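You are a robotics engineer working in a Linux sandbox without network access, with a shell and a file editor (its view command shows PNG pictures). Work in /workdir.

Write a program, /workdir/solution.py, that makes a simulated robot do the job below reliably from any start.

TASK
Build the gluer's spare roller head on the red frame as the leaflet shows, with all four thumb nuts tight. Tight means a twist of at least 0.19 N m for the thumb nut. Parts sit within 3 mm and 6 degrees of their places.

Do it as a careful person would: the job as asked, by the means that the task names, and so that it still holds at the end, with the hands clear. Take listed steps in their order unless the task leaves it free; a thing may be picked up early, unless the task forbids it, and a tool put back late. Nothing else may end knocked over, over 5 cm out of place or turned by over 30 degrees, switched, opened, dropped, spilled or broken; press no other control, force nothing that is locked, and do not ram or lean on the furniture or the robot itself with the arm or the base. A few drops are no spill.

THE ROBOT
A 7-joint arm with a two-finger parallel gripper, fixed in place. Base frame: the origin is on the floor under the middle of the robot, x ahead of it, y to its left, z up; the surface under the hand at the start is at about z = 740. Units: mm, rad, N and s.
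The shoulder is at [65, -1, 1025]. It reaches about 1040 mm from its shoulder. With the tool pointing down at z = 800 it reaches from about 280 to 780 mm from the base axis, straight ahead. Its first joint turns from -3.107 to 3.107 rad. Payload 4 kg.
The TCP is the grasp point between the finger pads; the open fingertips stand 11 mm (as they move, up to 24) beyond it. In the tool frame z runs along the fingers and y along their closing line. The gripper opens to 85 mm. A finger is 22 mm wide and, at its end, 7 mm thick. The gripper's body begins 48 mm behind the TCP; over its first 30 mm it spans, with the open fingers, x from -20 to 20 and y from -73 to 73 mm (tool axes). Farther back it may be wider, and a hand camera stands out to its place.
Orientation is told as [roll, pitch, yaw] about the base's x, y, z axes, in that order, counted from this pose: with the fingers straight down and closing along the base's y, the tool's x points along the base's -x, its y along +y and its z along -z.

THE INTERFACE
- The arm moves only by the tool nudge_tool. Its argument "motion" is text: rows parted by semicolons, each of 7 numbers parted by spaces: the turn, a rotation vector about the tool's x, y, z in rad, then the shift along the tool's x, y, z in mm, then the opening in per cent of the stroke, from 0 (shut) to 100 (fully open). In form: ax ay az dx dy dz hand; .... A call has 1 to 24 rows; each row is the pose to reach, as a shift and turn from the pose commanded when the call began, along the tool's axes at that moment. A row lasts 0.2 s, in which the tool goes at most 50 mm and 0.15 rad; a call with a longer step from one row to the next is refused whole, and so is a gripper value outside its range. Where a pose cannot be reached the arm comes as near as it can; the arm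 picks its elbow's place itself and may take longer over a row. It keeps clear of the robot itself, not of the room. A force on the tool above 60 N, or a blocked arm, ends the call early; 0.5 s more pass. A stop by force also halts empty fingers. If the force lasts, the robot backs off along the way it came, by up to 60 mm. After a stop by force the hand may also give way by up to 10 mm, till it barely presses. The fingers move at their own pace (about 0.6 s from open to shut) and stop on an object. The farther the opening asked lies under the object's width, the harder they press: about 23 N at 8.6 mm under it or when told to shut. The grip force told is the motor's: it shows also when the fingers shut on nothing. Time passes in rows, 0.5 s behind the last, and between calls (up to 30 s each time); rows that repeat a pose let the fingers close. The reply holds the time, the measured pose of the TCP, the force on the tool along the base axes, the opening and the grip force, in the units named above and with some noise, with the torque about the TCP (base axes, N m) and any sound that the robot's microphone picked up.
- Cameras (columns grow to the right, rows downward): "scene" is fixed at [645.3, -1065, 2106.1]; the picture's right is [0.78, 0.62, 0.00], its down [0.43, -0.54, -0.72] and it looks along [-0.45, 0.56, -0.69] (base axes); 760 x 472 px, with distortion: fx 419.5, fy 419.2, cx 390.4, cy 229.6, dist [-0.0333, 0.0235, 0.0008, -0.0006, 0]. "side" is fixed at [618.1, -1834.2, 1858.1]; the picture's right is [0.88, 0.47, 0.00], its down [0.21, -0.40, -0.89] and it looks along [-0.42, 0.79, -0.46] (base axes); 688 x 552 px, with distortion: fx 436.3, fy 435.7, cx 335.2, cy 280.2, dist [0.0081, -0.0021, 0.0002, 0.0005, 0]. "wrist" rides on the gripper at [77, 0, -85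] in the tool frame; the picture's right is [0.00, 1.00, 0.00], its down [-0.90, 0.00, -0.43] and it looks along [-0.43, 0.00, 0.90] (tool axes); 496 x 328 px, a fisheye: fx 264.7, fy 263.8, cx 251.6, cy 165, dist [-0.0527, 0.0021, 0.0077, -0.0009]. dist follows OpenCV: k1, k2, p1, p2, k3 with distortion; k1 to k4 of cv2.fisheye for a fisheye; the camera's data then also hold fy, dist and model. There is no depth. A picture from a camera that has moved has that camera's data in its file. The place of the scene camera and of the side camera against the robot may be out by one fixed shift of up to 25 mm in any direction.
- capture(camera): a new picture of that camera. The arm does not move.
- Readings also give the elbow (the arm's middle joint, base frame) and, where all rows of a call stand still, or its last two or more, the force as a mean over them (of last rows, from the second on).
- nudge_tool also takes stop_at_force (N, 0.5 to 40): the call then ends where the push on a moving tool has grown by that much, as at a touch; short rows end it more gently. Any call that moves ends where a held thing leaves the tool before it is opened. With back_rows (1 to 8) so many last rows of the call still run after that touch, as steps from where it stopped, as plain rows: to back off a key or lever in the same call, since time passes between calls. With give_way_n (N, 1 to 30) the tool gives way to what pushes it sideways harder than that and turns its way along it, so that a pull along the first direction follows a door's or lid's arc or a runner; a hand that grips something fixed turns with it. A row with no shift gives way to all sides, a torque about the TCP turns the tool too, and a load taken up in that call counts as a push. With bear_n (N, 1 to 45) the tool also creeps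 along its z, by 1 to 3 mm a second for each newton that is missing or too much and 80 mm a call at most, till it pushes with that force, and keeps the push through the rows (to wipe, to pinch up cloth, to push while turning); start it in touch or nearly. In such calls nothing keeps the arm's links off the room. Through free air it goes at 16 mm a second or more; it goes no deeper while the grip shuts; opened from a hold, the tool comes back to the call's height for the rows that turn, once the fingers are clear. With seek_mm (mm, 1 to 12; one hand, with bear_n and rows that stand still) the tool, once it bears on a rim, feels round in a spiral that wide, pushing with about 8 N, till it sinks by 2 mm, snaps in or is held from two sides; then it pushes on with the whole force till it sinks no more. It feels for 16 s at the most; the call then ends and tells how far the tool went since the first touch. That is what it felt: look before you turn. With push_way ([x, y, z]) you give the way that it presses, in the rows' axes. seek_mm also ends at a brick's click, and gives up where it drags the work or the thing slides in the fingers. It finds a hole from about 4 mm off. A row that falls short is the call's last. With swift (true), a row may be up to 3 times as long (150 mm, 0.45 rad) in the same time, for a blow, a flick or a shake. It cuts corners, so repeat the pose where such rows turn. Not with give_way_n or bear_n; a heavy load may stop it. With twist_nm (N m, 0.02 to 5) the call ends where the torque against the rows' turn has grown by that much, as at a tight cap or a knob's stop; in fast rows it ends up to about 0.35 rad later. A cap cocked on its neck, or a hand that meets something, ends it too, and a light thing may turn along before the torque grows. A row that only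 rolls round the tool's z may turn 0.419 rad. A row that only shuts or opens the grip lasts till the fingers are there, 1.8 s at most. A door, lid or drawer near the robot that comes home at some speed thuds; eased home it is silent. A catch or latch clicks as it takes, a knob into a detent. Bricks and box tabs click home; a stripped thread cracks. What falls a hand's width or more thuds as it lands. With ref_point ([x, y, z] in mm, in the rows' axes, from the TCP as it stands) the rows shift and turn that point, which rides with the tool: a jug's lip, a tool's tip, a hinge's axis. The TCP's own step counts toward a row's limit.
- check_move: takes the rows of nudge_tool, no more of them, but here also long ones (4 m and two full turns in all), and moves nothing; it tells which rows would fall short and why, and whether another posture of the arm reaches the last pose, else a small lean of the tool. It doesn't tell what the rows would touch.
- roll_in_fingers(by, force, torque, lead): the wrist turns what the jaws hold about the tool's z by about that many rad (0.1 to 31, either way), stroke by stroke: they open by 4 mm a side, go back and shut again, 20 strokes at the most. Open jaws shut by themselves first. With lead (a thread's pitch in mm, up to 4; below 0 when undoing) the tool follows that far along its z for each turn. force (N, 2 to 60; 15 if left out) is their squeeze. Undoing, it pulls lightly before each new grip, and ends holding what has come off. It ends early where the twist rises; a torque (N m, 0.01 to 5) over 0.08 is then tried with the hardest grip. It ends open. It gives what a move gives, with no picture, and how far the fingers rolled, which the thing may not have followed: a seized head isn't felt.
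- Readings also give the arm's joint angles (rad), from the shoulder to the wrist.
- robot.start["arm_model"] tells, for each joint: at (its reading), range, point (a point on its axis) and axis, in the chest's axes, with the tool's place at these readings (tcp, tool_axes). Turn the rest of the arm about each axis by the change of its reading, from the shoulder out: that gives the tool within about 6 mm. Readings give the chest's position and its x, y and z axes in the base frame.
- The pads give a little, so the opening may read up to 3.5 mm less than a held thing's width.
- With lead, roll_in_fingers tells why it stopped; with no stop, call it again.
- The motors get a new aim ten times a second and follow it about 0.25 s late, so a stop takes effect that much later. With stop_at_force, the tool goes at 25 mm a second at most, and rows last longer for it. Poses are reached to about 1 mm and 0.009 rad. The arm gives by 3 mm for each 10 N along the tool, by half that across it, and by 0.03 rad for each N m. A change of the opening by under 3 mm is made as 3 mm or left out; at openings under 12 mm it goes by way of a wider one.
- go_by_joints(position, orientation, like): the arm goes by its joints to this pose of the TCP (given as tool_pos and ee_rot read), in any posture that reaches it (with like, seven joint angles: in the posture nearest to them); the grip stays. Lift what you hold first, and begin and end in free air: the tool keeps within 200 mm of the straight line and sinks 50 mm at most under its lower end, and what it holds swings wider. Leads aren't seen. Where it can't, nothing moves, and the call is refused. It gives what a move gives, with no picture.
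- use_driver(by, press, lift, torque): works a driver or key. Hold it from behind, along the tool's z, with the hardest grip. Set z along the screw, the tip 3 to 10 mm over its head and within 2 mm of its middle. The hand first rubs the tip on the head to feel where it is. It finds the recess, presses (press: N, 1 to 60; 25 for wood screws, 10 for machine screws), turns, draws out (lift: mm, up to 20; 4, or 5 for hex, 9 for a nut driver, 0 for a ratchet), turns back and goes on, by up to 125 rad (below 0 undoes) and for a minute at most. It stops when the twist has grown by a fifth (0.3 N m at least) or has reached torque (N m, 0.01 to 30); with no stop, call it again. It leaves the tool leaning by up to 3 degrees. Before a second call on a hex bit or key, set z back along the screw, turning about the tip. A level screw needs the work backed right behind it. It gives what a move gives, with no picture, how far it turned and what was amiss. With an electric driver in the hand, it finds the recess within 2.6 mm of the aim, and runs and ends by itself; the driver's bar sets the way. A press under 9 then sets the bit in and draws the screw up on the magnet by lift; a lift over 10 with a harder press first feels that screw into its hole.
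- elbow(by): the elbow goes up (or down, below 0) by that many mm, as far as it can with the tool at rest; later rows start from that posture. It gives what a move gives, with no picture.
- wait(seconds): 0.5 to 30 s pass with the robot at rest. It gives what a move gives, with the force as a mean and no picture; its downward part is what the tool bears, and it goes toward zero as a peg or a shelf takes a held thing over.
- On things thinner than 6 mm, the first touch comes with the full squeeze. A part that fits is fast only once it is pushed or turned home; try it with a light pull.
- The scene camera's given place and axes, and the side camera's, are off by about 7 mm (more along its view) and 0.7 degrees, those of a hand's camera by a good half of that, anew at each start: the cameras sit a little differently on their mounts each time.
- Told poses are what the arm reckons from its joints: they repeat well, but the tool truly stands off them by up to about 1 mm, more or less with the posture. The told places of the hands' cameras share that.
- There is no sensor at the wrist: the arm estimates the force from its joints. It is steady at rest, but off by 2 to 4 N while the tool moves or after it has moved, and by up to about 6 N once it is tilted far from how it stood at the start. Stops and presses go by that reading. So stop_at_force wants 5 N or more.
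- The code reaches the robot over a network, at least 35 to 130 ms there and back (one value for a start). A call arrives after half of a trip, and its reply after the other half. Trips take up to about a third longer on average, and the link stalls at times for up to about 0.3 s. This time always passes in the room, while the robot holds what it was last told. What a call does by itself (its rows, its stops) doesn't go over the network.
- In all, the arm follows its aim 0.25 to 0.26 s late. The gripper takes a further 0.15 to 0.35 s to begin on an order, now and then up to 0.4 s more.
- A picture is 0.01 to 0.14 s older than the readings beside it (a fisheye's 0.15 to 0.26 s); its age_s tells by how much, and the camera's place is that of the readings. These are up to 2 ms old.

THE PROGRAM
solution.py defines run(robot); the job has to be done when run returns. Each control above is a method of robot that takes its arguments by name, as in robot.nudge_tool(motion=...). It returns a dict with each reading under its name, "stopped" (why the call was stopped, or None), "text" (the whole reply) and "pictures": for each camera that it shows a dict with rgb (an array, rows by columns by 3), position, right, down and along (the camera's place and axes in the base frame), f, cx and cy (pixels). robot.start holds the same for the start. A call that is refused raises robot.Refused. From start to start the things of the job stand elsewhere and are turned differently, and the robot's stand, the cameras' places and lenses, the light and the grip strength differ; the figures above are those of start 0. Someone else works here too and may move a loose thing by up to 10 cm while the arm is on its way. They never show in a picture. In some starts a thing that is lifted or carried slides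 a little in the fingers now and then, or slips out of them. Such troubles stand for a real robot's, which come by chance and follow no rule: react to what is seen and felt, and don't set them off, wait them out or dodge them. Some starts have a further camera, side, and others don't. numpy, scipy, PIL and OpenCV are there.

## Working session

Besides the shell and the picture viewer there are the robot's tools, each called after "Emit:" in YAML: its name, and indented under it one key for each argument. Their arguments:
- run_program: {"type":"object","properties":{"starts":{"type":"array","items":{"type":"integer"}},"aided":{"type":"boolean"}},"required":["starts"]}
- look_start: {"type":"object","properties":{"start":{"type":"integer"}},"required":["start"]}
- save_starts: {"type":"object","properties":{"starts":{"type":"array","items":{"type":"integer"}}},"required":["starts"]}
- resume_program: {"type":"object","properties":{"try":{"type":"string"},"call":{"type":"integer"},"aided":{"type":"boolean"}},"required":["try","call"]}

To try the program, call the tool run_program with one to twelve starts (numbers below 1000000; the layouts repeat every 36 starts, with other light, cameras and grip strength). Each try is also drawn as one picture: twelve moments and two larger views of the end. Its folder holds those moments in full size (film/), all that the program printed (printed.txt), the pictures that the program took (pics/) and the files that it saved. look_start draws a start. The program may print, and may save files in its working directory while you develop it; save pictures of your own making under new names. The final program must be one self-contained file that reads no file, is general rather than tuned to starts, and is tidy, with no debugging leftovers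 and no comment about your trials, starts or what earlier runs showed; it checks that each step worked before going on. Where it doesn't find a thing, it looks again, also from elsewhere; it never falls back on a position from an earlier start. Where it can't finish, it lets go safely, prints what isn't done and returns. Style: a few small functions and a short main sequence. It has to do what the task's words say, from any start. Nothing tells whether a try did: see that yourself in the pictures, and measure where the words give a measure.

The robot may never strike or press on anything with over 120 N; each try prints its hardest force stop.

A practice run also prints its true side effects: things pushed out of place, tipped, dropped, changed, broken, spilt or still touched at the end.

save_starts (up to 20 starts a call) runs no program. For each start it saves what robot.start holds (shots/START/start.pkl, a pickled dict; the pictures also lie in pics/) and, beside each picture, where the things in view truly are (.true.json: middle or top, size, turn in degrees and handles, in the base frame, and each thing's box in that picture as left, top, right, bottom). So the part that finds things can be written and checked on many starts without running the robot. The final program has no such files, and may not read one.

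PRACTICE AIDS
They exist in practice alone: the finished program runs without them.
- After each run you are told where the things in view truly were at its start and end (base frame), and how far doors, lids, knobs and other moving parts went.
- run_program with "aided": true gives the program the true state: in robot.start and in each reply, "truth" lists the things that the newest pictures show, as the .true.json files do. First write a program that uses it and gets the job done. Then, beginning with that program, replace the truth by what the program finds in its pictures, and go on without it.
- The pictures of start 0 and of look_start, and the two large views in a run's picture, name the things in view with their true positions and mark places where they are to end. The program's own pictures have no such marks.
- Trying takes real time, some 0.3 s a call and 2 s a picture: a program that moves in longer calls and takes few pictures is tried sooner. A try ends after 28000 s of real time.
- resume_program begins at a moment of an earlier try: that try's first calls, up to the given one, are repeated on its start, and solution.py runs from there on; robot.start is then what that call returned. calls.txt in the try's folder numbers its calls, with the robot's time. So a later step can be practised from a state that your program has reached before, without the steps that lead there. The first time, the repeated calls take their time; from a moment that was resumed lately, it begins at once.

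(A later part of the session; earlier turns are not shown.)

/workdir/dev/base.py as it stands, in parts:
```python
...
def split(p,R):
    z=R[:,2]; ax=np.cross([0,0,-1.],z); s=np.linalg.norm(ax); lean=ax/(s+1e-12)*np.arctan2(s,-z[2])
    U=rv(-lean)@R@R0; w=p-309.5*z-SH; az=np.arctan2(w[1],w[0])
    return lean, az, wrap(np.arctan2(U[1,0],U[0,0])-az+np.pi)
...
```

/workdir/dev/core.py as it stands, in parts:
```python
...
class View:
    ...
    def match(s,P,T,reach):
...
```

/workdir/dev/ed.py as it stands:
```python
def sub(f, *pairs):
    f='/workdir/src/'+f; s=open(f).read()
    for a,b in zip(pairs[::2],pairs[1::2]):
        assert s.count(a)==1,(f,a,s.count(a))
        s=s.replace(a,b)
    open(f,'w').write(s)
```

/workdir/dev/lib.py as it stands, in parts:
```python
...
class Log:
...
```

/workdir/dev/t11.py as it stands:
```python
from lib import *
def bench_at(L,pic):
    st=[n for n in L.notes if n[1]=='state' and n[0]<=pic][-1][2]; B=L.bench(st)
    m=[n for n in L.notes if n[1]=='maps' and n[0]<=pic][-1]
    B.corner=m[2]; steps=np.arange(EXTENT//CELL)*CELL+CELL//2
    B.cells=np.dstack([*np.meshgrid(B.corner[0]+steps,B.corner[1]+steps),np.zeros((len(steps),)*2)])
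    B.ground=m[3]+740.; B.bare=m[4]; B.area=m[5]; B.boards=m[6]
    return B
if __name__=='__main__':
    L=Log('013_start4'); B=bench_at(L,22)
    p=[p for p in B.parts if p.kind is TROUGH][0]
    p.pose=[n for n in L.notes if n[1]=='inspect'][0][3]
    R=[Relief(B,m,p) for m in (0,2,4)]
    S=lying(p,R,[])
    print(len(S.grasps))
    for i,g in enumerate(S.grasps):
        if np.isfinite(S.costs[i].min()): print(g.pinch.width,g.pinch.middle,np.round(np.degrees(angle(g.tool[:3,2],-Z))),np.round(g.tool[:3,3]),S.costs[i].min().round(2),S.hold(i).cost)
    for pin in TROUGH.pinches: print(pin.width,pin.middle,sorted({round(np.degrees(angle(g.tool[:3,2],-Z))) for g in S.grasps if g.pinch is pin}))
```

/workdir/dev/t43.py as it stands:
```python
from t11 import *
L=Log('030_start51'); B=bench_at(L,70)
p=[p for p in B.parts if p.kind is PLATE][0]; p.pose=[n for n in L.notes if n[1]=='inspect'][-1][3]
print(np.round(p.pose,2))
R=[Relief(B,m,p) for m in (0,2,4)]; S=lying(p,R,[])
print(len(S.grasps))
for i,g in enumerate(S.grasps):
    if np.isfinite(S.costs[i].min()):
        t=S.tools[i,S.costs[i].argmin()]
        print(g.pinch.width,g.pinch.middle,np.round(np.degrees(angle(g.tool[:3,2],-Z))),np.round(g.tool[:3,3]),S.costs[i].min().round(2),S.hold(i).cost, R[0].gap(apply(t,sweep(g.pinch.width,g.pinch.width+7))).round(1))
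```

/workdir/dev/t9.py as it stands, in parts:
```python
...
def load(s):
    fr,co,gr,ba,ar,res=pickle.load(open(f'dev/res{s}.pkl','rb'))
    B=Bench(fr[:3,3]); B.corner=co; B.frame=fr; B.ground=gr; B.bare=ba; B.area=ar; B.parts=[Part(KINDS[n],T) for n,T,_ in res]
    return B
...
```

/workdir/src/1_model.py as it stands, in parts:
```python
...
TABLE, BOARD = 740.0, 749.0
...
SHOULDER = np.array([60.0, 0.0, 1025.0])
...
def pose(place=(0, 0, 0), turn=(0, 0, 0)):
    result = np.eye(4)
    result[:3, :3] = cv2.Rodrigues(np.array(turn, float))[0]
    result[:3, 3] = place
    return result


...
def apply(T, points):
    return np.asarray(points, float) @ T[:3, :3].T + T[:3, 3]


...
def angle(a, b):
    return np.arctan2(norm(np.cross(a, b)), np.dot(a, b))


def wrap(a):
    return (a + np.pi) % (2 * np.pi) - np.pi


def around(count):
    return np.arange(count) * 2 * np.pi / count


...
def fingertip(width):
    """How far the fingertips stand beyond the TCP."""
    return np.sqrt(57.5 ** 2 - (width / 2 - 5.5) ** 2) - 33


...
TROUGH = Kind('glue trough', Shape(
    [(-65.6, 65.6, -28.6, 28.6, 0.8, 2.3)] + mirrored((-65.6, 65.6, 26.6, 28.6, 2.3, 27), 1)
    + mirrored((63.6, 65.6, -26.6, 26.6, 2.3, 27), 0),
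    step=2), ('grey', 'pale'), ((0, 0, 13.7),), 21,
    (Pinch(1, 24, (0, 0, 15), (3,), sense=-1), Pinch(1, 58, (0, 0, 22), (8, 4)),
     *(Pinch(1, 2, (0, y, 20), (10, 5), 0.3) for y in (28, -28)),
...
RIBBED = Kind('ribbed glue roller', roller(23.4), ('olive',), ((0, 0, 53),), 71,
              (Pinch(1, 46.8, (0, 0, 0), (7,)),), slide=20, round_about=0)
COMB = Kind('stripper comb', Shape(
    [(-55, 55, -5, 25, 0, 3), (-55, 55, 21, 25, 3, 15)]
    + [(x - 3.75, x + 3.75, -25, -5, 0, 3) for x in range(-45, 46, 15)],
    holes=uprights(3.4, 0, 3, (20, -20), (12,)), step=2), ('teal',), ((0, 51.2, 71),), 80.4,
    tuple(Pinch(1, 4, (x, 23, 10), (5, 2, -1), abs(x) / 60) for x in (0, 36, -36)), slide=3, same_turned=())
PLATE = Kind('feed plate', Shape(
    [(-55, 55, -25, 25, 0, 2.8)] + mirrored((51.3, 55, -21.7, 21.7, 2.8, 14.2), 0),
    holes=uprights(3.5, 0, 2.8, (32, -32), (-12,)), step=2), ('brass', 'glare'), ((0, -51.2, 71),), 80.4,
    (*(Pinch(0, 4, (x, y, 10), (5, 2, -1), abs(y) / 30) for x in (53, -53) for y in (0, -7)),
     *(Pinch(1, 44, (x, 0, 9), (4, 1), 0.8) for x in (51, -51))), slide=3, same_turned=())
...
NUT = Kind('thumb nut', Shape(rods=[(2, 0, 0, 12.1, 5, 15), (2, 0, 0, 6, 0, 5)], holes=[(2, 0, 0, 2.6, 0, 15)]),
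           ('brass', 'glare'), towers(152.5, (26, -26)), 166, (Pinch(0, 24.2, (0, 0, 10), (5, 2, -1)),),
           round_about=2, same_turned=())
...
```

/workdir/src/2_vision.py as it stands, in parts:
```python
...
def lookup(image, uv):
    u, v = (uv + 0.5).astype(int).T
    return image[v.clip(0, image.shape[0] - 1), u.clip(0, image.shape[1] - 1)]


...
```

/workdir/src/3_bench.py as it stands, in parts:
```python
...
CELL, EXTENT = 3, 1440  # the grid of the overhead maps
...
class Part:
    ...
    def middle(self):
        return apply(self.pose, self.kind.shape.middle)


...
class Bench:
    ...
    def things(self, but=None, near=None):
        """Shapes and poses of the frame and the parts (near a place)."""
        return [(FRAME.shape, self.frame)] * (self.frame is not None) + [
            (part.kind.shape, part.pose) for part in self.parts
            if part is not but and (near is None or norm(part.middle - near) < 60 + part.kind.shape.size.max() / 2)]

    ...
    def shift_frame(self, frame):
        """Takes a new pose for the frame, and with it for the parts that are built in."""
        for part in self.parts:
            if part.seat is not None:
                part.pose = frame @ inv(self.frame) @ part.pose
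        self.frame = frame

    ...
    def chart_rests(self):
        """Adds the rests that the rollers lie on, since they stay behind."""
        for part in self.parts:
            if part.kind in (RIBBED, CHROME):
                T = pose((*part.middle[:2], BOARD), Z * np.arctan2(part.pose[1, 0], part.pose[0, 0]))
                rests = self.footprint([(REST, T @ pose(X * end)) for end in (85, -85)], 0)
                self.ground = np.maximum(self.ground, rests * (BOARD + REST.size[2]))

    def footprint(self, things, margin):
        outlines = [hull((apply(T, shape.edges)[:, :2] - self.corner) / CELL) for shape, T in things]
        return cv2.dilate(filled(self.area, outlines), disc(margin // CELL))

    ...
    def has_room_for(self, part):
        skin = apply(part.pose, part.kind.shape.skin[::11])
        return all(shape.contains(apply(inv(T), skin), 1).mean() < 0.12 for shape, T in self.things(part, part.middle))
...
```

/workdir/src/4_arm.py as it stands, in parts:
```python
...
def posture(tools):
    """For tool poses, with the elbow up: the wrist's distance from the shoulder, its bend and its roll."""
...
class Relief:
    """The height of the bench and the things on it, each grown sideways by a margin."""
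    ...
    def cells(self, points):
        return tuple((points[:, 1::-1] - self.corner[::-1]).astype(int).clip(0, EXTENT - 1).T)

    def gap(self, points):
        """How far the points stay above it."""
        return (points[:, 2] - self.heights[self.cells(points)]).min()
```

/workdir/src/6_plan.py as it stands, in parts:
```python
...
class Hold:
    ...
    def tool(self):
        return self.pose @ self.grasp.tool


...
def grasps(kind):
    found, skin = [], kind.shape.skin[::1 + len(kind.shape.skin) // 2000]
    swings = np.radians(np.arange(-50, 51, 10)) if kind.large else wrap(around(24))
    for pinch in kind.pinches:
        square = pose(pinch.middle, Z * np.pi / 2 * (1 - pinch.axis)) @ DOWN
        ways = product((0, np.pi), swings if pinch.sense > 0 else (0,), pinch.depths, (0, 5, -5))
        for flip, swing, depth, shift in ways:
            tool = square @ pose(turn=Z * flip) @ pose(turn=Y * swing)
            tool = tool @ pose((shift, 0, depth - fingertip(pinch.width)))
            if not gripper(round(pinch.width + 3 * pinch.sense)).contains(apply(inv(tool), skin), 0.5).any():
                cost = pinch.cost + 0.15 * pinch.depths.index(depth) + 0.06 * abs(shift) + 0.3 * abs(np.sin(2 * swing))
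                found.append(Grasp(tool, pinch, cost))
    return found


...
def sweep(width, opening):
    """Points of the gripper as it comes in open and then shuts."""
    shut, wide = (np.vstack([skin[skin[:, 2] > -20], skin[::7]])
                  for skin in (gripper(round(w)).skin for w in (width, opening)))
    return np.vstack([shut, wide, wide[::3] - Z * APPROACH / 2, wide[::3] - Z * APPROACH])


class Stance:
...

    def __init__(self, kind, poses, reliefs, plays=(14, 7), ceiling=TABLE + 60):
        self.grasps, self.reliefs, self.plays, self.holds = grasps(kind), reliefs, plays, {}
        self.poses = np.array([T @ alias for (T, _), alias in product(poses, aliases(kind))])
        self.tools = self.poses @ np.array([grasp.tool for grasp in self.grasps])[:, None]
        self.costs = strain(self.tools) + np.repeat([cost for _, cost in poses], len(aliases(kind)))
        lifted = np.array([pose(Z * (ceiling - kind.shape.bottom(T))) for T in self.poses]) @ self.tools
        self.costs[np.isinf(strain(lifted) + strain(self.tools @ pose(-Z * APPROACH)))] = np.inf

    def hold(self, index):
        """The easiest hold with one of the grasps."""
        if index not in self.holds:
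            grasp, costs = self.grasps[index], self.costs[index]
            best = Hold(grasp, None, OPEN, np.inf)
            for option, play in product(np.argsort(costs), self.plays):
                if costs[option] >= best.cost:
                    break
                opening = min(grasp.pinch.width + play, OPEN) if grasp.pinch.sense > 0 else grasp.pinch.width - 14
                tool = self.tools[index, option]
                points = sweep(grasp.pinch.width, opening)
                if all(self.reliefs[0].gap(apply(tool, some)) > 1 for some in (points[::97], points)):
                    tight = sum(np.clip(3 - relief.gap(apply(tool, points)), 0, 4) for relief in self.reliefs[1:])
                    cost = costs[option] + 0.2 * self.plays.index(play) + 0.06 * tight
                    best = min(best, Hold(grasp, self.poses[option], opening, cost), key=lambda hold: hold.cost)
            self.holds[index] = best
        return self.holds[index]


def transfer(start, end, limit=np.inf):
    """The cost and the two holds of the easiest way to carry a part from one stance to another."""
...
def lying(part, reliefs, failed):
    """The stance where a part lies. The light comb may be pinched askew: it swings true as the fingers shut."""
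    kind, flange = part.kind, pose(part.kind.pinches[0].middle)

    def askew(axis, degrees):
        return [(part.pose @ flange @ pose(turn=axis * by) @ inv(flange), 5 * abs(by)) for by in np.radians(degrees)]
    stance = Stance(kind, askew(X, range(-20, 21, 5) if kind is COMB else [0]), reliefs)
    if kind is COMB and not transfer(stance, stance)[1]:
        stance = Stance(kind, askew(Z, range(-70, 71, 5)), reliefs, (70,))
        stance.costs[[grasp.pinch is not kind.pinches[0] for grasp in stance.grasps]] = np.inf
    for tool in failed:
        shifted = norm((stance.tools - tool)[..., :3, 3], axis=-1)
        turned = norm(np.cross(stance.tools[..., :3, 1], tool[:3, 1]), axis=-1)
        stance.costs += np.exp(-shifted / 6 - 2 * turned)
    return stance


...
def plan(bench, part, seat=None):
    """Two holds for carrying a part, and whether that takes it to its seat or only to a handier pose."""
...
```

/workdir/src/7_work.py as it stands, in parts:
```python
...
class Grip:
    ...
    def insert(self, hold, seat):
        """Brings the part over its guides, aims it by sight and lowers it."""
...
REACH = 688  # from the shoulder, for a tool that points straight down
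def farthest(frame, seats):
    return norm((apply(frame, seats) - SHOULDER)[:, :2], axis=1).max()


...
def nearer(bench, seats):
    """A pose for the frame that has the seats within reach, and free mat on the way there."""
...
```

```bash
cd /workdir && cat > dev/truths.py <<'E'
import json,glob,os,numpy as np
def truths():
    out={}
    for d in glob.glob('/workdir/shots/*'):
        T={}
        for f in glob.glob(d+'/pics/*.true.json'):
            j=json.load(open(f))
            for t in j.get('things',j): T[(t['name'],tuple(t['centre']))]=t
        out[int(os.path.basename(d))]=list(T.values())
    return dict(sorted(out.items()))
if __name__=='__main__':
    A=truths(); import collections
    by=collections.defaultdict(list)
    for s,T in A.items():
        for t in T: by[t['name']].append((round(np.hypot(t['centre'][0]-60,t['centre'][1])),t['tilt'],t['centre'][2],s,t['yaw'],t['foot_top_z']))
    for n,L in by.items():
        r=np.array([l[0] for l in L]); z=np.array([l[2] for l in L])
        print(n,len(L),'r',np.percentile(r,(0,50,90,97,100)).round(),'z',z.min(),z.max(),'tilts',sorted(collections.Counter(int(l[1]//15*15) for l in L).items()))
        if n in('glue trough','brass feed plate','stripper comb'):
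            print('  far',[(l[3],l[0],l[1],int(l[2])) for l in sorted(L)[::-1][:12]])
        if 'roller' not in n: print('  tipped',[(l[3],l[0],l[1],int(l[2])) for l in L if l[1]>30][:14])
E
python dev/truths.py
```

```text
roller frame 160 r [403. 539. 589. 681. 681.] z 823.0 823.0 tilts [(0, 160)]
glue trough 160 r [686. 782. 844. 865. 865.] z 753.0 762.0 tilts [(0, 160)]
  far [(292, 865, 0, 762), (256, 865, 0, 762), (220, 865, 0, 762), (184, 865, 0, 762), (148, 865, 0, 762), (112, 865, 0, 762), (76, 865, 0, 762), (4, 865, 0, 762), (289, 846, 7, 761), (253, 846, 7, 761), (217, 846, 7, 761), (181, 846, 7, 761)]
  tipped []
short bearing block 320 r [386. 528. 591. 615. 669.] z 750.0 760.0 tilts [(0, 280), (15, 24), (90, 16)]
  tipped [(0, 386, 90, 750), (19, 532, 90, 750), (72, 386, 90, 750), (91, 532, 90, 750), (108, 386, 90, 750), (127, 532, 90, 750), (144, 386, 90, 750), (163, 532, 90, 750), (180, 386, 90, 750), (199, 532, 90, 750), (216, 386, 90, 750), (235, 532, 90, 750), (252, 386, 90, 750), (271, 532, 90, 750)]
tall bearing block 320 r [438. 565. 622. 675. 695.] z 769.0 773.0 tilts [(0, 312), (15, 8)]
  tipped []
keeper block 320 r [400. 582. 657. 714. 725.] z 750.0 759.0 tilts [(0, 288), (15, 32)]
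  tipped []
green buffer 317 r [335. 531. 624. 634. 680.] z 749.0 758.0 tilts [(0, 309), (90, 8)]
  tipped [(0, 335, 90, 749), (72, 335, 90, 749), (108, 335, 90, 749), (144, 335, 90, 749), (180, 335, 90, 749), (216, 335, 90, 749), (252, 335, 90, 749), (288, 335, 90, 749)]
bridge bar 320 r [383. 491. 594. 644. 683.] z 763.0 763.0 tilts [(0, 320)]
  tipped []
ribbed glue roller 160 r [508. 618. 716. 736. 736.] z 775.0 775.0 tilts [(0, 160)]
chrome roller 160 r [559. 644. 693. 752. 752.] z 775.0 775.0 tilts [(0, 160)]
brass feed plate 160 r [625. 765. 834. 910. 910.] z 747.0 764.0 tilts [(0, 144), (15, 16)]
  far [(303, 910, 0, 747), (267, 910, 0, 747), (231, 910, 0, 747), (195, 910, 0, 747), (159, 910, 0, 747), (123, 910, 0, 747), (87, 910, 0, 747), (15, 910, 0, 747), (291, 875, 8, 755), (255, 875, 8, 755), (219, 875, 8, 755), (183, 875, 8, 755)]
  tipped []
stripper comb 160 r [654. 731. 849. 865. 865.] z 747.0 765.0 tilts [(0, 136), (15, 24)]
  far [(292, 865, 13, 753), (256, 865, 13, 753), (220, 865, 13, 753), (184, 865, 13, 753), (148, 865, 13, 753), (112, 865, 13, 753), (76, 865, 13, 753), (4, 865, 13, 753), (304, 853, 0, 747), (268, 853, 0, 747), (232, 853, 0, 747), (196, 853, 0, 747)]
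  tipped []
thumb nut 3 r [493. 514. 578. 589. 594.] z 747.0 756.0 tilts [(0, 3)]
  tipped []
```

```bash
cd /workdir && cat > dev/t44.py <<'E'
# coverage of far placements
from t11 import *
rng=np.random.default_rng(1)
name=sys.argv[1]; N=int(sys.argv[2]); K=dict(p=PLATE,c=COMB,t=TROUGH)[name]; full=len(sys.argv)>3
res=[]
def drop(B,shape,xy,yaw):
    """rests the shape on the ground map"""
    from scipy.optimize import minimize
    T0=pose(turn=Z*yaw); pts=shape.skin[shape.skin[:,2]<shape.skin[:,2].min()+.1][::7]; c=shape.middle*(1,1,0)
    P=apply(T0,pts-c); g=lookup(B.ground,(P[:,:2]+xy-B.corner)/CELL-.5)
    from scipy.optimize import linprog
    r=linprog([1,0,0],A_ub=-np.c_[np.ones(len(P)),P[:,:2]],b_ub=-(g-P[:,2]),bounds=[(None,None)]*3).x
    return pose((*xy,r[0]+.3),(np.arctan(r[2]),-np.arctan(r[1]),0))@T0@pose(-c), g.max()
for run in ('030_start51','030_start40'):
    L=Log(run); B=bench_at(L,[n for n in L.notes if n[1]=='state'][0][0]); B.chart_rests()
    if farthest(B.frame,NUT.seats)>REACH: B.bare|=B.footprint(B.things()[:1],6)>0; B.shift_frame(nearer(B,NUT.seats))
    p=[p for p in B.parts if p.kind is K][0]; c0=p.middle[:2].copy()
    if K is PLATE: c0=dict(zip(('030_start51','030_start40'),((330,780),(400,770))))[run]
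    if K is COMB: c0=dict(zip(('030_start51','030_start40'),((690,370),(770,380))))[run]
    if K is not TROUGH: B.parts=[q for q in B.parts if q.kind not in (TROUGH,RIBBED)]
    n=0
    while n<N:
        xy=c0+rng.uniform(-110,110,2)
        r=norm(xy-SHOULDER[:2])
        if norm(xy-c0)>110 or r<830: continue
        p.pose,top=drop(B,K.shape,xy,rng.uniform(-np.pi,np.pi))
        if top>750 or not B.has_room_for(p) or (B.footprint([(K.shape,p.pose)],0)&B.footprint(B.things(p),0)).any(): continue
        n+=1; R=[Relief(B,m,p) for m in (0,2,4)]; S=lying(p,R,[]); c,h,_=transfer(S,S)
        way=plan(B,p,K.seats[0]) if full and h else h
        d=(xy-SHOULDER[:2])/r; psi=np.degrees(np.arccos(abs(p.pose[:2,0]@d)))
        res.append((r,bool(h),bool(way),psi,np.degrees(angle(p.pose[:3,2],Z)),p.pose[2,3],h and h.cost+h.grasp.cost))
res.sort()
for lo in range(830,980,30):
    A=[x for x in res if lo<=x[0]<lo+30]
    if A: print(lo,len(A),'hold',sum(x[1] for x in A),'plan',sum(x[2] for x in A),'cost %.1f'%np.median([x[6] for x in A if x[1]] or [0]),'fails',[(round(x[0]),round(x[3]),round(x[4])) for x in A if not x[2]][:10])
E
(time python dev/t44.py p 40) 2>&1 | grep -v '^$\|user\|sys' > /tmp/p.txt & (python dev/t44.py c 30 > /tmp/c.txt 2>&1; python dev/t44.py t 30 > /tmp/t.txt 2>&1); wait; tail -n 9 /tmp/p.txt /tmp/c.txt /tmp/t.txt
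```

```text
==> /tmp/p.txt <==
830 32 hold 32 plan 32 cost 0.9 fails []
860 24 hold 24 plan 24 cost 1.3 fails []
890 16 hold 16 plan 16 cost 1.6 fails []
920 8 hold 8 plan 8 cost 1.7 fails []
real	0m5.118s

==> /tmp/c.txt <==
830 42 hold 42 plan 42 cost 1.9 fails []
860 14 hold 14 plan 14 cost 3.4 fails []
890 4 hold 4 plan 4 cost 3.5 fails []

==> /tmp/t.txt <==
830 24 hold 24 plan 24 cost 1.1 fails []
860 24 hold 21 plan 21 cost 1.0 fails [(875, 81, 13), (885, 88, 11), (890, 90, 10)]
890 7 hold 6 plan 6 cost 1.7 fails [(914, 40, 6)]
920 4 hold 3 plan 3 cost 1.2 fails [(938, 75, 7)]
950 1 hold 0 plan 0 cost 0.0 fails [(962, 25, 5)]
```

```bash
cd /workdir && python dev/t44.py p 300 > /tmp/p.txt & cd /workdir; python dev/t44.py t 150 > /tmp/t.txt; python dev/t44.py c 100 > /tmp/c.txt; wait; cat /tmp/p.txt /tmp/t.txt /tmp/c.txt; python - <<'E'
import sys; sys.path.insert(0,'dev')
from ed import sub
sub('6_plan.py',"np.arange(-50, 51, 10)) if kind.large else wrap(around(24))","np.arange(-70, 71, 10)) if kind.large else wrap(around(24))\n    shifts = (0, 5, -5, 8, -8) if kind.large else (0, 5, -5)","pinch.depths, (0, 5, -5))","pinch.depths, shifts)")
E
echo AFTER; python dev/t44.py p 300 > /tmp/p.txt & python dev/t44.py t 150 > /tmp/t.txt; python dev/t44.py c 100 > /tmp/c.txt; wait; cat /tmp/p.txt /tmp/t.txt /tmp/c.txt; python dev/t43.py | grep -v " inf "
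```

```text
830 193 hold 193 plan 193 cost 0.9 fails []
860 189 hold 189 plan 189 cost 1.3 fails []
890 149 hold 137 plan 137 cost 1.5 fails [(892, 35, 4), (893, 33, 0), (897, 43, 7), (898, 47, 12), (901, 36, 0), (902, 48, 12), (907, 44, 11), (908, 87, 16), (911, 37, 0), (911, 44, 5)]
920 69 hold 53 plan 53 cost 1.7 fails [(921, 37, 0), (922, 28, 0), (926, 22, 0), (929, 39, 0), (930, 20, 0), (931, 31, 0), (932, 52, 0), (933, 29, 0), (933, 46, 0), (934, 34, 0)]
830 110 hold 110 plan 110 cost 1.1 fails []
860 90 hold 85 plan 85 cost 1.3 fails [(875, 79, 13), (875, 81, 13), (885, 88, 11), (886, 89, 10), (890, 90, 10)]
890 57 hold 45 plan 45 cost 1.3 fails [(897, 48, 6), (902, 63, 11), (904, 75, 9), (906, 49, 7), (907, 42, 5), (909, 38, 6), (909, 45, 6), (909, 43, 6), (911, 57, 7), (911, 74, 11)]
920 36 hold 7 plan 7 cost 1.3 fails [(921, 37, 5), (921, 56, 5), (923, 39, 6), (925, 85, 6), (925, 78, 5), (925, 60, 6), (928, 86, 7), (928, 39, 7), (928, 68, 6), (928, 78, 6)]
950 7 hold 2 plan 2 cost 1.3 fails [(953, 77, 6), (954, 41, 0), (955, 62, 0), (956, 52, 5), (962, 24, 5)]
830 148 hold 148 plan 148 cost 1.6 fails []
860 36 hold 36 plan 36 cost 1.6 fails []
890 16 hold 16 plan 16 cost 3.3 fails []
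AFTER
830 193 hold 193 plan 193 cost 0.9 fails []
860 189 hold 189 plan 189 cost 1.3 fails []
890 149 hold 148 plan 148 cost 1.5 fails [(901, 36, 0)]
920 69 hold 63 plan 63 cost 1.7 fails [(921, 37, 0), (922, 28, 0), (929, 39, 0), (931, 31, 0), (936, 27, 0), (944, 42, 0)]
830 110 hold 110 plan 110 cost 1.1 fails []
860 90 hold 90 plan 90 cost 1.3 fails []
890 57 hold 57 plan 57 cost 1.4 fails []
920 36 hold 29 plan 29 cost 2.2 fails [(932, 47, 7), (933, 50, 5), (935, 75, 13), (945, 74, 14), (949, 54, 14), (949, 77, 10), (950, 32, 7)]
950 7 hold 5 plan 5 cost 1.7 fails [(954, 41, 0), (956, 52, 5)]
830 148 hold 148 plan 148 cost 1.6 fails []
860 36 hold 36 plan 36 cost 1.6 fails []
890 16 hold 16 plan 16 cost 3.3 fails []
[[-8.8000e-01  4.8000e-01 -0.0000e+00  3.9819e+02]
 [-4.8000e-01 -8.8000e-01  0.0000e+00  8.4548e+02]
 [-0.0000e+00  0.0000e+00  1.0000e+00  7.4126e+02]
 [ 0.0000e+00  0.0000e+00  0.0000e+00  1.0000e+00]]
1226
```

```bash
cd /workdir && cat >> dev/t43.py <<'E'
print('---')
rows=[]
for i,g in enumerate(S.grasps):
    for o in np.flatnonzero(np.isfinite(S.costs[i])):
        t=S.tools[i,o]; P=apply(t,sweep(g.pinch.width,g.pinch.width+7)); gaps=P[:,2]-R[0].heights[R[0].cells(P)]; w=gaps.argmin()
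        rows.append((gaps[w].round(1),g.pinch.width,g.pinch.middle,round(np.degrees(angle(g.tool[:3,2],-Z))),np.round(apply(g.tool,(0,0,fingertip(g.pinch.width))),1),np.round(apply(inv(t),P[w])),np.round(P[w,2]-gaps[w]),posture(t)[0].round()))
for r in sorted(rows,key=lambda r:-r[0])[:14]: print(*r)
# the map's height along the plate's axis
for y in (-25,0,25): print(y,[int(R[0].heights[R[0].cells(apply(p.pose,[(x,y,0)]))][0]-740) for x in range(45,80,2)])
E
python dev/t43.py | sed -n '/---/,$p'
```

```text
---
0.1 4 (53, 0, 10) 60 [53.  -3.1 17.4] [-11. -13.  25.] 749.0 720.0
0.1 4 (53, -7, 10) 60 [ 53.  -10.1  17.4] [-11. -13.  24.] 749.0 723.0
-0.7 4 (53, 0, 10) 70 [53.  -1.8 17.9] [-14. -21.  19.] 749.0 719.0
-0.7 4 (53, -7, 10) 70 [53.  -8.8 17.9] [-14. -20.  19.] 749.0 722.0
-0.9 44 (51, 0, 9) 50 [45.1  0.  14.5] [-11.  33.  21.] 749.0 708.0
-1.2 44 (51, 0, 9) 60 [46.1  0.  15.4] [-14.  27.  17.] 749.0 694.0
-1.4 4 (53, 0, 10) 60 [53.  -5.7 15.9] [-11. -13.  25.] 749.0 721.0
-1.4 4 (53, -7, 10) 60 [ 53.  -12.7  15.9] [-11. -13.  24.] 749.0 724.0
-1.7 4 (53, 0, 10) 70 [53.  -4.6 16.8] [-14. -20.  19.] 749.0 721.0
-1.7 4 (53, -7, 10) 70 [ 53.  -11.6  16.8] [-14. -20.  19.] 749.0 723.0
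-2.0 44 (51, 0, 9) 50 [42.8  0.  12.6] [-13.  27.  17.] 749.0 709.0
-2.5 4 (53, 0, 10) 60 [53.  -1.6 14.8] [-11. -13.  24.] 749.0 720.0
-2.5 4 (53, -7, 10) 60 [53.  -8.6 14.8] [-11. -13.  24.] 749.0 723.0
-2.7 44 (51, 0, 9) 60 [43.5  0.  13.9] [-14.  27.  17.] 749.0 696.0
-25 [0, 0, 0, 0, 0, 0, 0, 0, 0, 0, 9, 9, 9, 9, 9, 9, 9, 9]
0 [0, 0, 0, 0, 0, 0, 0, 0, 9, 9, 9, 9, 9, 9, 9, 9, 9, 9]
25 [0, 0, 0, 0, 0, 9, 9, 9, 9, 9, 9, 9, 9, 9, 9, 9, 9, 9]
```

```bash
cd /workdir && python - <<'E'
import sys; sys.path.insert(0,'dev')
from ed import sub
sub('6_plan.py',
'''    def __init__(self, kind, poses, reliefs, plays=(14, 7), ceiling=TABLE + 60):
        self.grasps, self.reliefs, self.plays, self.holds = grasps(kind), reliefs, plays, {}
''','''    def __init__(self, kind, poses, reliefs, plays=(14, 7), ceiling=TABLE + 60, least_gap=1.0):
        self.grasps, self.reliefs, self.plays, self.least_gap, self.holds = grasps(kind), reliefs, plays, least_gap, {}
''',
'''                if all(self.reliefs[0].gap(apply(tool, some)) > 1 for some in (points[::97], points)):
                    tight = sum(np.clip(3 - relief.gap(apply(tool, points)), 0, 4) for relief in self.reliefs[1:])
                    cost = costs[option] + 0.2 * self.plays.index(play) + 0.06 * tight
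''','''                if all(self.reliefs[0].gap(apply(tool, some)) > self.least_gap for some in (points[::97], points)):
                    gaps = np.array([relief.gap(apply(tool, points)) for relief in self.reliefs])
                    tight = 2 * max(1 - gaps[0], 0) + 0.06 * (3 - gaps[1:]).clip(0, 4).sum()
                    cost = costs[option] + 0.2 * self.plays.index(play) + tight
''',
"range(-20, 21, 5) if kind is COMB else [0]), reliefs)","range(-20, 21, 5) if kind is COMB else [0]), reliefs, least_gap=-1.5)")
E
python dev/t44.py p 300 > /tmp/p.txt & python dev/t44.py t 150 > /tmp/t.txt; python dev/t44.py c 100 > /tmp/c.txt; wait; cat /tmp/p.txt /tmp/t.txt /tmp/c.txt; python dev/t14.py 030_start51
```

```text
830 193 hold 193 plan 193 cost 0.9 fails []
860 189 hold 189 plan 189 cost 1.3 fails []
890 149 hold 149 plan 149 cost 1.5 fails []
920 69 hold 67 plan 67 cost 1.7 fails [(921, 37, 0), (944, 42, 0)]
830 110 hold 110 plan 110 cost 1.1 fails []
860 90 hold 90 plan 90 cost 1.3 fails []
890 57 hold 57 plan 57 cost 1.4 fails []
920 36 hold 29 plan 29 cost 2.2 fails [(932, 47, 7), (933, 50, 5), (935, 75, 13), (945, 74, 14), (949, 54, 14), (949, 77, 10), (950, 32, 7)]
950 7 hold 5 plan 5 cost 1.7 fails [(954, 41, 0), (956, 52, 5)]
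830 148 hold 148 plan 148 cost 1.6 fails []
860 36 hold 36 plan 36 cost 1.6 fails []
890 16 hold 16 plan 16 cost 3.3 fails []
030_start51
  15s
  glue t r799 t1 [w2 o16 lean11 c0.2 cant0 > w2 o16 lean10 c0.6][775.   7.] [w24 o10 lean0 c0.1 cant0 > w24 o10 lean0 c0.5] rise0
  feed p r911 t1 [w44 o58 lean50 c5.8 cant0 > w44 o58 lean50 c1.3][550. 574.] [w4 o18 lean10 c0.0 cant0 > w4 o12 lean10 c0.2] rise0
```

```bash
cd /workdir && python - <<'E'
import glob,re,numpy as np
D=[];tot=[]
for f in sorted(glob.glob('runs/0[23][08]_*/log.txt')):
    z=929.1;t=0;k=0
    for l in open(f):
        m=re.match(r'p\d+ roll : (\S+) / strokes: (\d+)(.*) (\S+) (\S+)$',l.strip())
        if m:
            D.append((k,float(m.group(4))-z,float(m.group(5)),float(m.group(4)))); z=float(m.group(4)); t+=float(m.group(1)); k+=1
            if 'stopped' in l: tot.append((round(t,1),z,m.group(3)[11:40])); z=929.1;t=0;k=0
D=np.array(D)
for k in range(4):
    A=D[D[:,0]==k]
    if len(A): print(k,len(A),'dz',np.percentile(A[:,1],(0,10,50,90,100)).round(1),'z',np.percentile(A[:,3],(0,10,50,90,100)).round(1))
print(np.percentile([t[0] for t in tot],(0,5,50,95,100)),set(t[2] for t in tot))
print(sorted(t[0] for t in tot))
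E
grep -h -A1 "roll.*torque" runs/030_start37/log.txt | head -4; grep -h "last" runs/030_start37/log.txt
```

```text
0 79 dz [-11.   -3.5  -1.9  -0.8   1.9] z [918.1 925.6 927.2 928.3 931. ]
1 78 dz [-3.6 -2.7 -1.9 -0.6  0.1] z [916.1 923.2 925.6 927.2 928.4]
2 78 dz [-3.4 -1.5 -0.7  0.1  3.4] z [916.2 922.1 924.4 927.1 931.3]
3 1 dz [-1.6 -1.6 -1.6 -1.6 -1.6] z [919.4 919.4 919.4 919.4 919.4]
[ 0.   37.39 37.9  38.3  39.  ] {' the jaws are shut, and hold ', ' the twist at the wrist rose ', ' the grip shut on nothing'}
[0.0, 34.7, 37.2, 37.3, 37.4, 37.5, 37.5, 37.6, 37.6, 37.6, 37.6, 37.6, 37.6, 37.6, 37.6, 37.6, 37.6, 37.6, 37.7, 37.7, 37.7, 37.8, 37.8, 37.8, 37.8, 37.8, 37.8, 37.8, 37.8, 37.8, 37.8, 37.8, 37.8, 37.8, 37.8, 37.9, 37.9, 37.9, 37.9, 37.9, 37.9, 37.9, 37.9, 37.9, 38.0, 38.0, 38.0, 38.0, 38.0, 38.0, 38.1, 38.1, 38.1, 38.1, 38.1, 38.1, 38.1, 38.1, 38.1, 38.1, 38.2, 38.2, 38.2, 38.2, 38.2, 38.2, 38.2, 38.2, 38.3, 38.3, 38.3, 38.3, 38.3, 38.3, 38.3, 38.3, 38.4, 38.4, 39.0]
p148 roll : 5.847 / strokes: 5 / stopped: the twist at the wrist rose to the torque asked for 925.7 -2.17
p151 == thumb nut [723.  62. 757.] tilt 0 merit 0.76 t 1923.6
--
p153 roll : 8.762 / strokes: 5 / stopped: the twist at the wrist rose to the torque asked for 923.2 -2.11
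p185 last stripper comb 0.6 4048.84 [0.13 0.18 0.21]
p185 last feed plate 0.64 2274.03 [ 0.69 -0.58  0.25]
p185 last bridge bar 0.42 800.63 [0.11 0.08 0.03]
p185 last bridge bar 0.41 869.26 [ 0.31  0.41 -0.21]
p185 last thumb nut 0.6 785.59 [ 0.27 -0.07  0.02]
p185 last thumb nut 0.6 626.23 [ 0.17 -0.16 -0.12]
p185 last thumb nut 0.6 511.14 [0.18 0.11 0.06]
p185 last thumb nut 0.57 549.76 [ 0.09 -0.17 -0.05]
```

```bash
cd /workdir && grep -B6 -A5 "roll.* 918\.1 " runs/0[23][08]_*/log.txt | cut -c1-200
```

```text
runs/030_start53/log.txt-p152 probe 2 0 3.16 2.36 [12.5, 13.1, 4.3]
runs/030_start53/log.txt-p152 probe -2 0 2.36 0.86 [3.0, 1.6, 10.7]
runs/030_start53/log.txt-p152 probe 1 1 0.86 0.26 [0.8, 1.2, 16.8]
runs/030_start53/log.txt-p152 probe -1 1 0.26 -1.14 [-4.2, -2.7, 20.3]
runs/030_start53/log.txt-p152 probe -1 -1 -1.14 -4.24 [-4.2, -4.8, 18.8]
runs/030_start53/log.txt-p152 lowered -4.24 11.49
runs/030_start53/log.txt:p152 roll : 15.708 / strokes: 6 918.1 -2.84
runs/030_start53/log.txt-p152 roll : 13.963 / strokes: 7 916.1 -1.24
runs/030_start53/log.txt-p152 roll : 7.592 / strokes: 5 / stopped: the twist at the wrist rose to the torque asked for 916.2 -1.7
runs/030_start53/log.txt-p155 == thumb nut [679.  76. 748.] tilt 0 merit 0.74 t 2419.4
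runs/030_start53/log.txt-p155 plan w24 o38 lean0 c0.0 > w24 o32 lean0 c0.7 at [474. 500. 899.] tip [-0. -0. 11.] True
runs/030_start53/log.txt-p155 elbow -22.96 None
```

```bash
cd /workdir && sed -n '/^p150/,/^p165/p' runs/030_start53/log.txt | cut -c1-200 | head -48; grep -c probe runs/0[23][08]_*/log.txt | tr '\n' ' '
```

```text
p150 == thumb nut [626. 149. 757.] tilt 0 merit 0.80 t 2129.0
p150 plan w24 o38 lean0 c0.0 > w24 o32 lean0 c0.7 at [506. 460. 899.] tip [0. 0. 5.] True
p150 elbow -37.16 None
p150 grip 0.53 24.8 32.0
p150 elbow 28.05 None
p151 hand [-0.3  0.1 -0.   0.  -0.  -0. ] e0.58 SLID [ 0.9  0.2 -2.4 -0.  -0.9  0. ] e0.74
p151 frame [ 1.8 -0.2  0.  -0.4] e0.48 l858
p152 hand [-0.  0.  0. -0.  0. -0.] e0.67
p152 frame [-0.4  0.4  0.   0.3] e0.50 l883
p152 settled [ 0.49 -0.13 -0.24] [ 0.07  0.03 -0.01] 0.28
p152 lowered 8.56 11.49
p152 probe 1 0 8.56 8.36 [-1.6, 1.1, 4.6]
p152 probe -1 0 8.36 6.96 [-2.1, -0.4, 4.7]
p152 probe 0 1 6.96 4.46 [3.7, 6.5, 1.9]
p152 probe 0 -1 4.46 3.16 [10.1, 8.4, 4.1]
p152 probe 2 0 3.16 2.36 [12.5, 13.1, 4.3]
p152 probe -2 0 2.36 0.86 [3.0, 1.6, 10.7]
p152 probe 1 1 0.86 0.26 [0.8, 1.2, 16.8]
p152 probe -1 1 0.26 -1.14 [-4.2, -2.7, 20.3]
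p152 probe -1 -1 -1.14 -4.24 [-4.2, -4.8, 18.8]
p152 lowered -4.24 11.49
p152 roll : 15.708 / strokes: 6 918.1 -2.84
p152 roll : 13.963 / strokes: 7 916.1 -1.24
p152 roll : 7.592 / strokes: 5 / stopped: the twist at the wrist rose to the torque asked for 916.2 -1.7
p155 == thumb nut [679.  76. 748.] tilt 0 merit 0.74 t 2419.4
p155 plan w24 o38 lean0 c0.0 > w24 o32 lean0 c0.7 at [474. 500. 899.] tip [-0. -0. 11.] True
p155 elbow -22.96 None
p155 grip 0.42 0.0 21.7
p155 TROUBLE the fingers got no grip on the thumb nut
p155 elbow 46.5 None
p158 again missing [] 258 MB 152 cpu
p161 == thumb nut [680.  75. 748.] tilt 0 merit 0.77 t 2476.3
p161 plan w24 o38 lean0 c0.1 > w24 o32 lean0 c0.7 at [474. 500. 899.] tip [-0. -5.  5.] True
p161 elbow 45.35 None
p161 grip 0.4 24.3 31.7
p162 hand [-0.1  0.3 -0.   0.  -0.  -0. ] e0.74
p162 frame [ 0.2 -0.3  0.  -0.1] e0.54 l873
p163 hand [-0.  0. -0.  0. -0. -0.] e0.74
p163 frame [-0.1  0.4  0.   0. ] e0.52 l876
p163 settled [-0.11  0.19 -0.6 ] [ 0.11 -0.06  0.03] 0.28
p163 lowered 7.3 10.3
p163 probe 1 0 7.3 4.1 [4.2, 3.4, 2.9]
p163 lowered 2.0 10.3
p163 roll : 15.533 / strokes: 6 923.4 -2.79
p163 roll : 15.708 / strokes: 6 921.2 -2.78
p163 roll : 6.51 / strokes: 5 / stopped: the twist at the wrist rose to the torque asked for 920.6 -0.46
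p167 frame [-1.6 -0.6 -0.1  0. ] e0.61 l4341
p167 last stripper comb 0.68 3814.67 [ 0.27 -0.5   0.17]
runs/020_start15/log.txt:54 runs/028_start0/log.txt:1 runs/028_start10/log.txt:0 runs/028_start11/log.txt:0 runs/028_start13/log.txt:12 runs/028_start14/log.txt:6 runs/028_start18/log.txt:7 runs/028_start19/log.txt:2 runs/028_start2/log.txt:0 runs/028_start3/log.txt:3 runs/028_start7/log.txt:18 runs/030_start37/log.txt:3 runs/030_start40/log.txt:3 runs/030_start41/log.txt:0 runs/030_start42/log.txt:10 runs/030_start43/log.txt:26 runs/030_start44/log.txt:1 runs/030_start45/log.txt:2 runs/030_start48/log.txt:2 runs/030_start51/log.txt:0 runs/030_start52/log.txt:5 runs/030_start53/log.txt:10 runs/030_start55/log.txt:0 
```

```bash
cd /workdir && python - <<'E'
import glob,re,numpy as np
for f in sorted(glob.glob('runs/0[23][08]_*/log.txt')):
    if '020' in f: continue
    seq=[];name=''
    for l in list(open(f))+['end']:
        m=re.match(r'p\d+ probe (\S+) (\S+) (\S+) (\S+) \[(.*)\]',l)
        if m: seq=(seq or [m.group(3)[:4]+':'])+[f"{float(m.group(4)):.1f}"]
        elif seq:
            if len(seq)>2: print(f[5:16],name[:14],*seq,'|',l.split()[1:3])
            seq=[]
        if '==' in l: name=l.split('== ')[1]
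E
```

```text
028_start13 stripper comb  5.99: 5.3 2.3 | ['lowered', '0.79']
028_start13 green buffer [ 6.1: 6.4 1.7 | ['lowered', '1.3']
028_start13 thumb nut [674 7.99: 8.1 4.0 | ['lowered', '0.19']
028_start14 short bearing  98.8: 98.4 90.9 | ['lowered', '0.87']
028_start14 thumb nut [205 8.02: 7.9 7.8 2.3 | ['lowered', '2.42']
028_start18 tall bearing b 74.0: 74.5 76.4 75.1 74.9 68.4 | ['lowered', '8.73']
028_start18 tall bearing b 8.73: 7.6 3.1 | ['lowered', '-0.57']
028_start19 keeper block [ 8.21: 6.8 2.3 | ['lowered', '-0.19']
028_start3/ keeper block [ 5.96: 4.6 0.4 | ['lowered', '0.36']
028_start7/ short bearing  26.7: 24.7 19.0 | ['lowered', '16.16']
028_start7/ thumb nut [ 62 6.18: 6.0 6.0 5.7 5.6 6.2 5.7 5.7 5.6 5.4 5.4 5.5 5.8 7.6 5.5 | ['hand', '[-1.1']
030_start37 short bearing  63.6: 64.6 59.4 | ['lowered', '1.04']
030_start40 thumb nut [697 8.15: 8.0 7.8 -0.9 | ['lowered', '-0.95']
030_start42 short bearing  11.0: 9.3 4.4 | ['lowered', '0.8']
030_start42 feed plate [44 8.75: 8.4 7.3 -0.2 | ['lowered', '-0.15']
030_start42 keeper block [ 28.7: 30.3 29.3 25.1 | ['lowered', '1.18']
030_start42 bridge bar [11 24.5: 24.5 19.0 | ['lowered', '0.09']
030_start43 short bearing  82.2: 80.4 77.0 | ['lowered', '39.22']
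030_start43 short bearing  39.2: 37.7 36.3 31.6 | ['hand', '[-0.1']
030_start43 tall bearing b 9.03: 7.9 3.4 | ['hand', '[']
030_start43 tall bearing b 79.6: 77.4 75.8 75.8 76.0 79.5 77.7 73.3 | ['lowered', '-0.27']
030_start43 bridge bar [36 22.2: 22.6 23.5 19.1 | ['lowered', '-0.23']
030_start45 thumb nut [694 7.56: 7.5 -0.7 | ['lowered', '1.16']
030_start48 thumb nut [317 7.18: 7.2 -0.7 | ['lowered', '-0.72']
030_start53 thumb nut [626 8.56: 8.4 7.0 4.5 3.2 2.4 0.9 0.3 -1.1 -4.2 | ['lowered', '-4.24']
```

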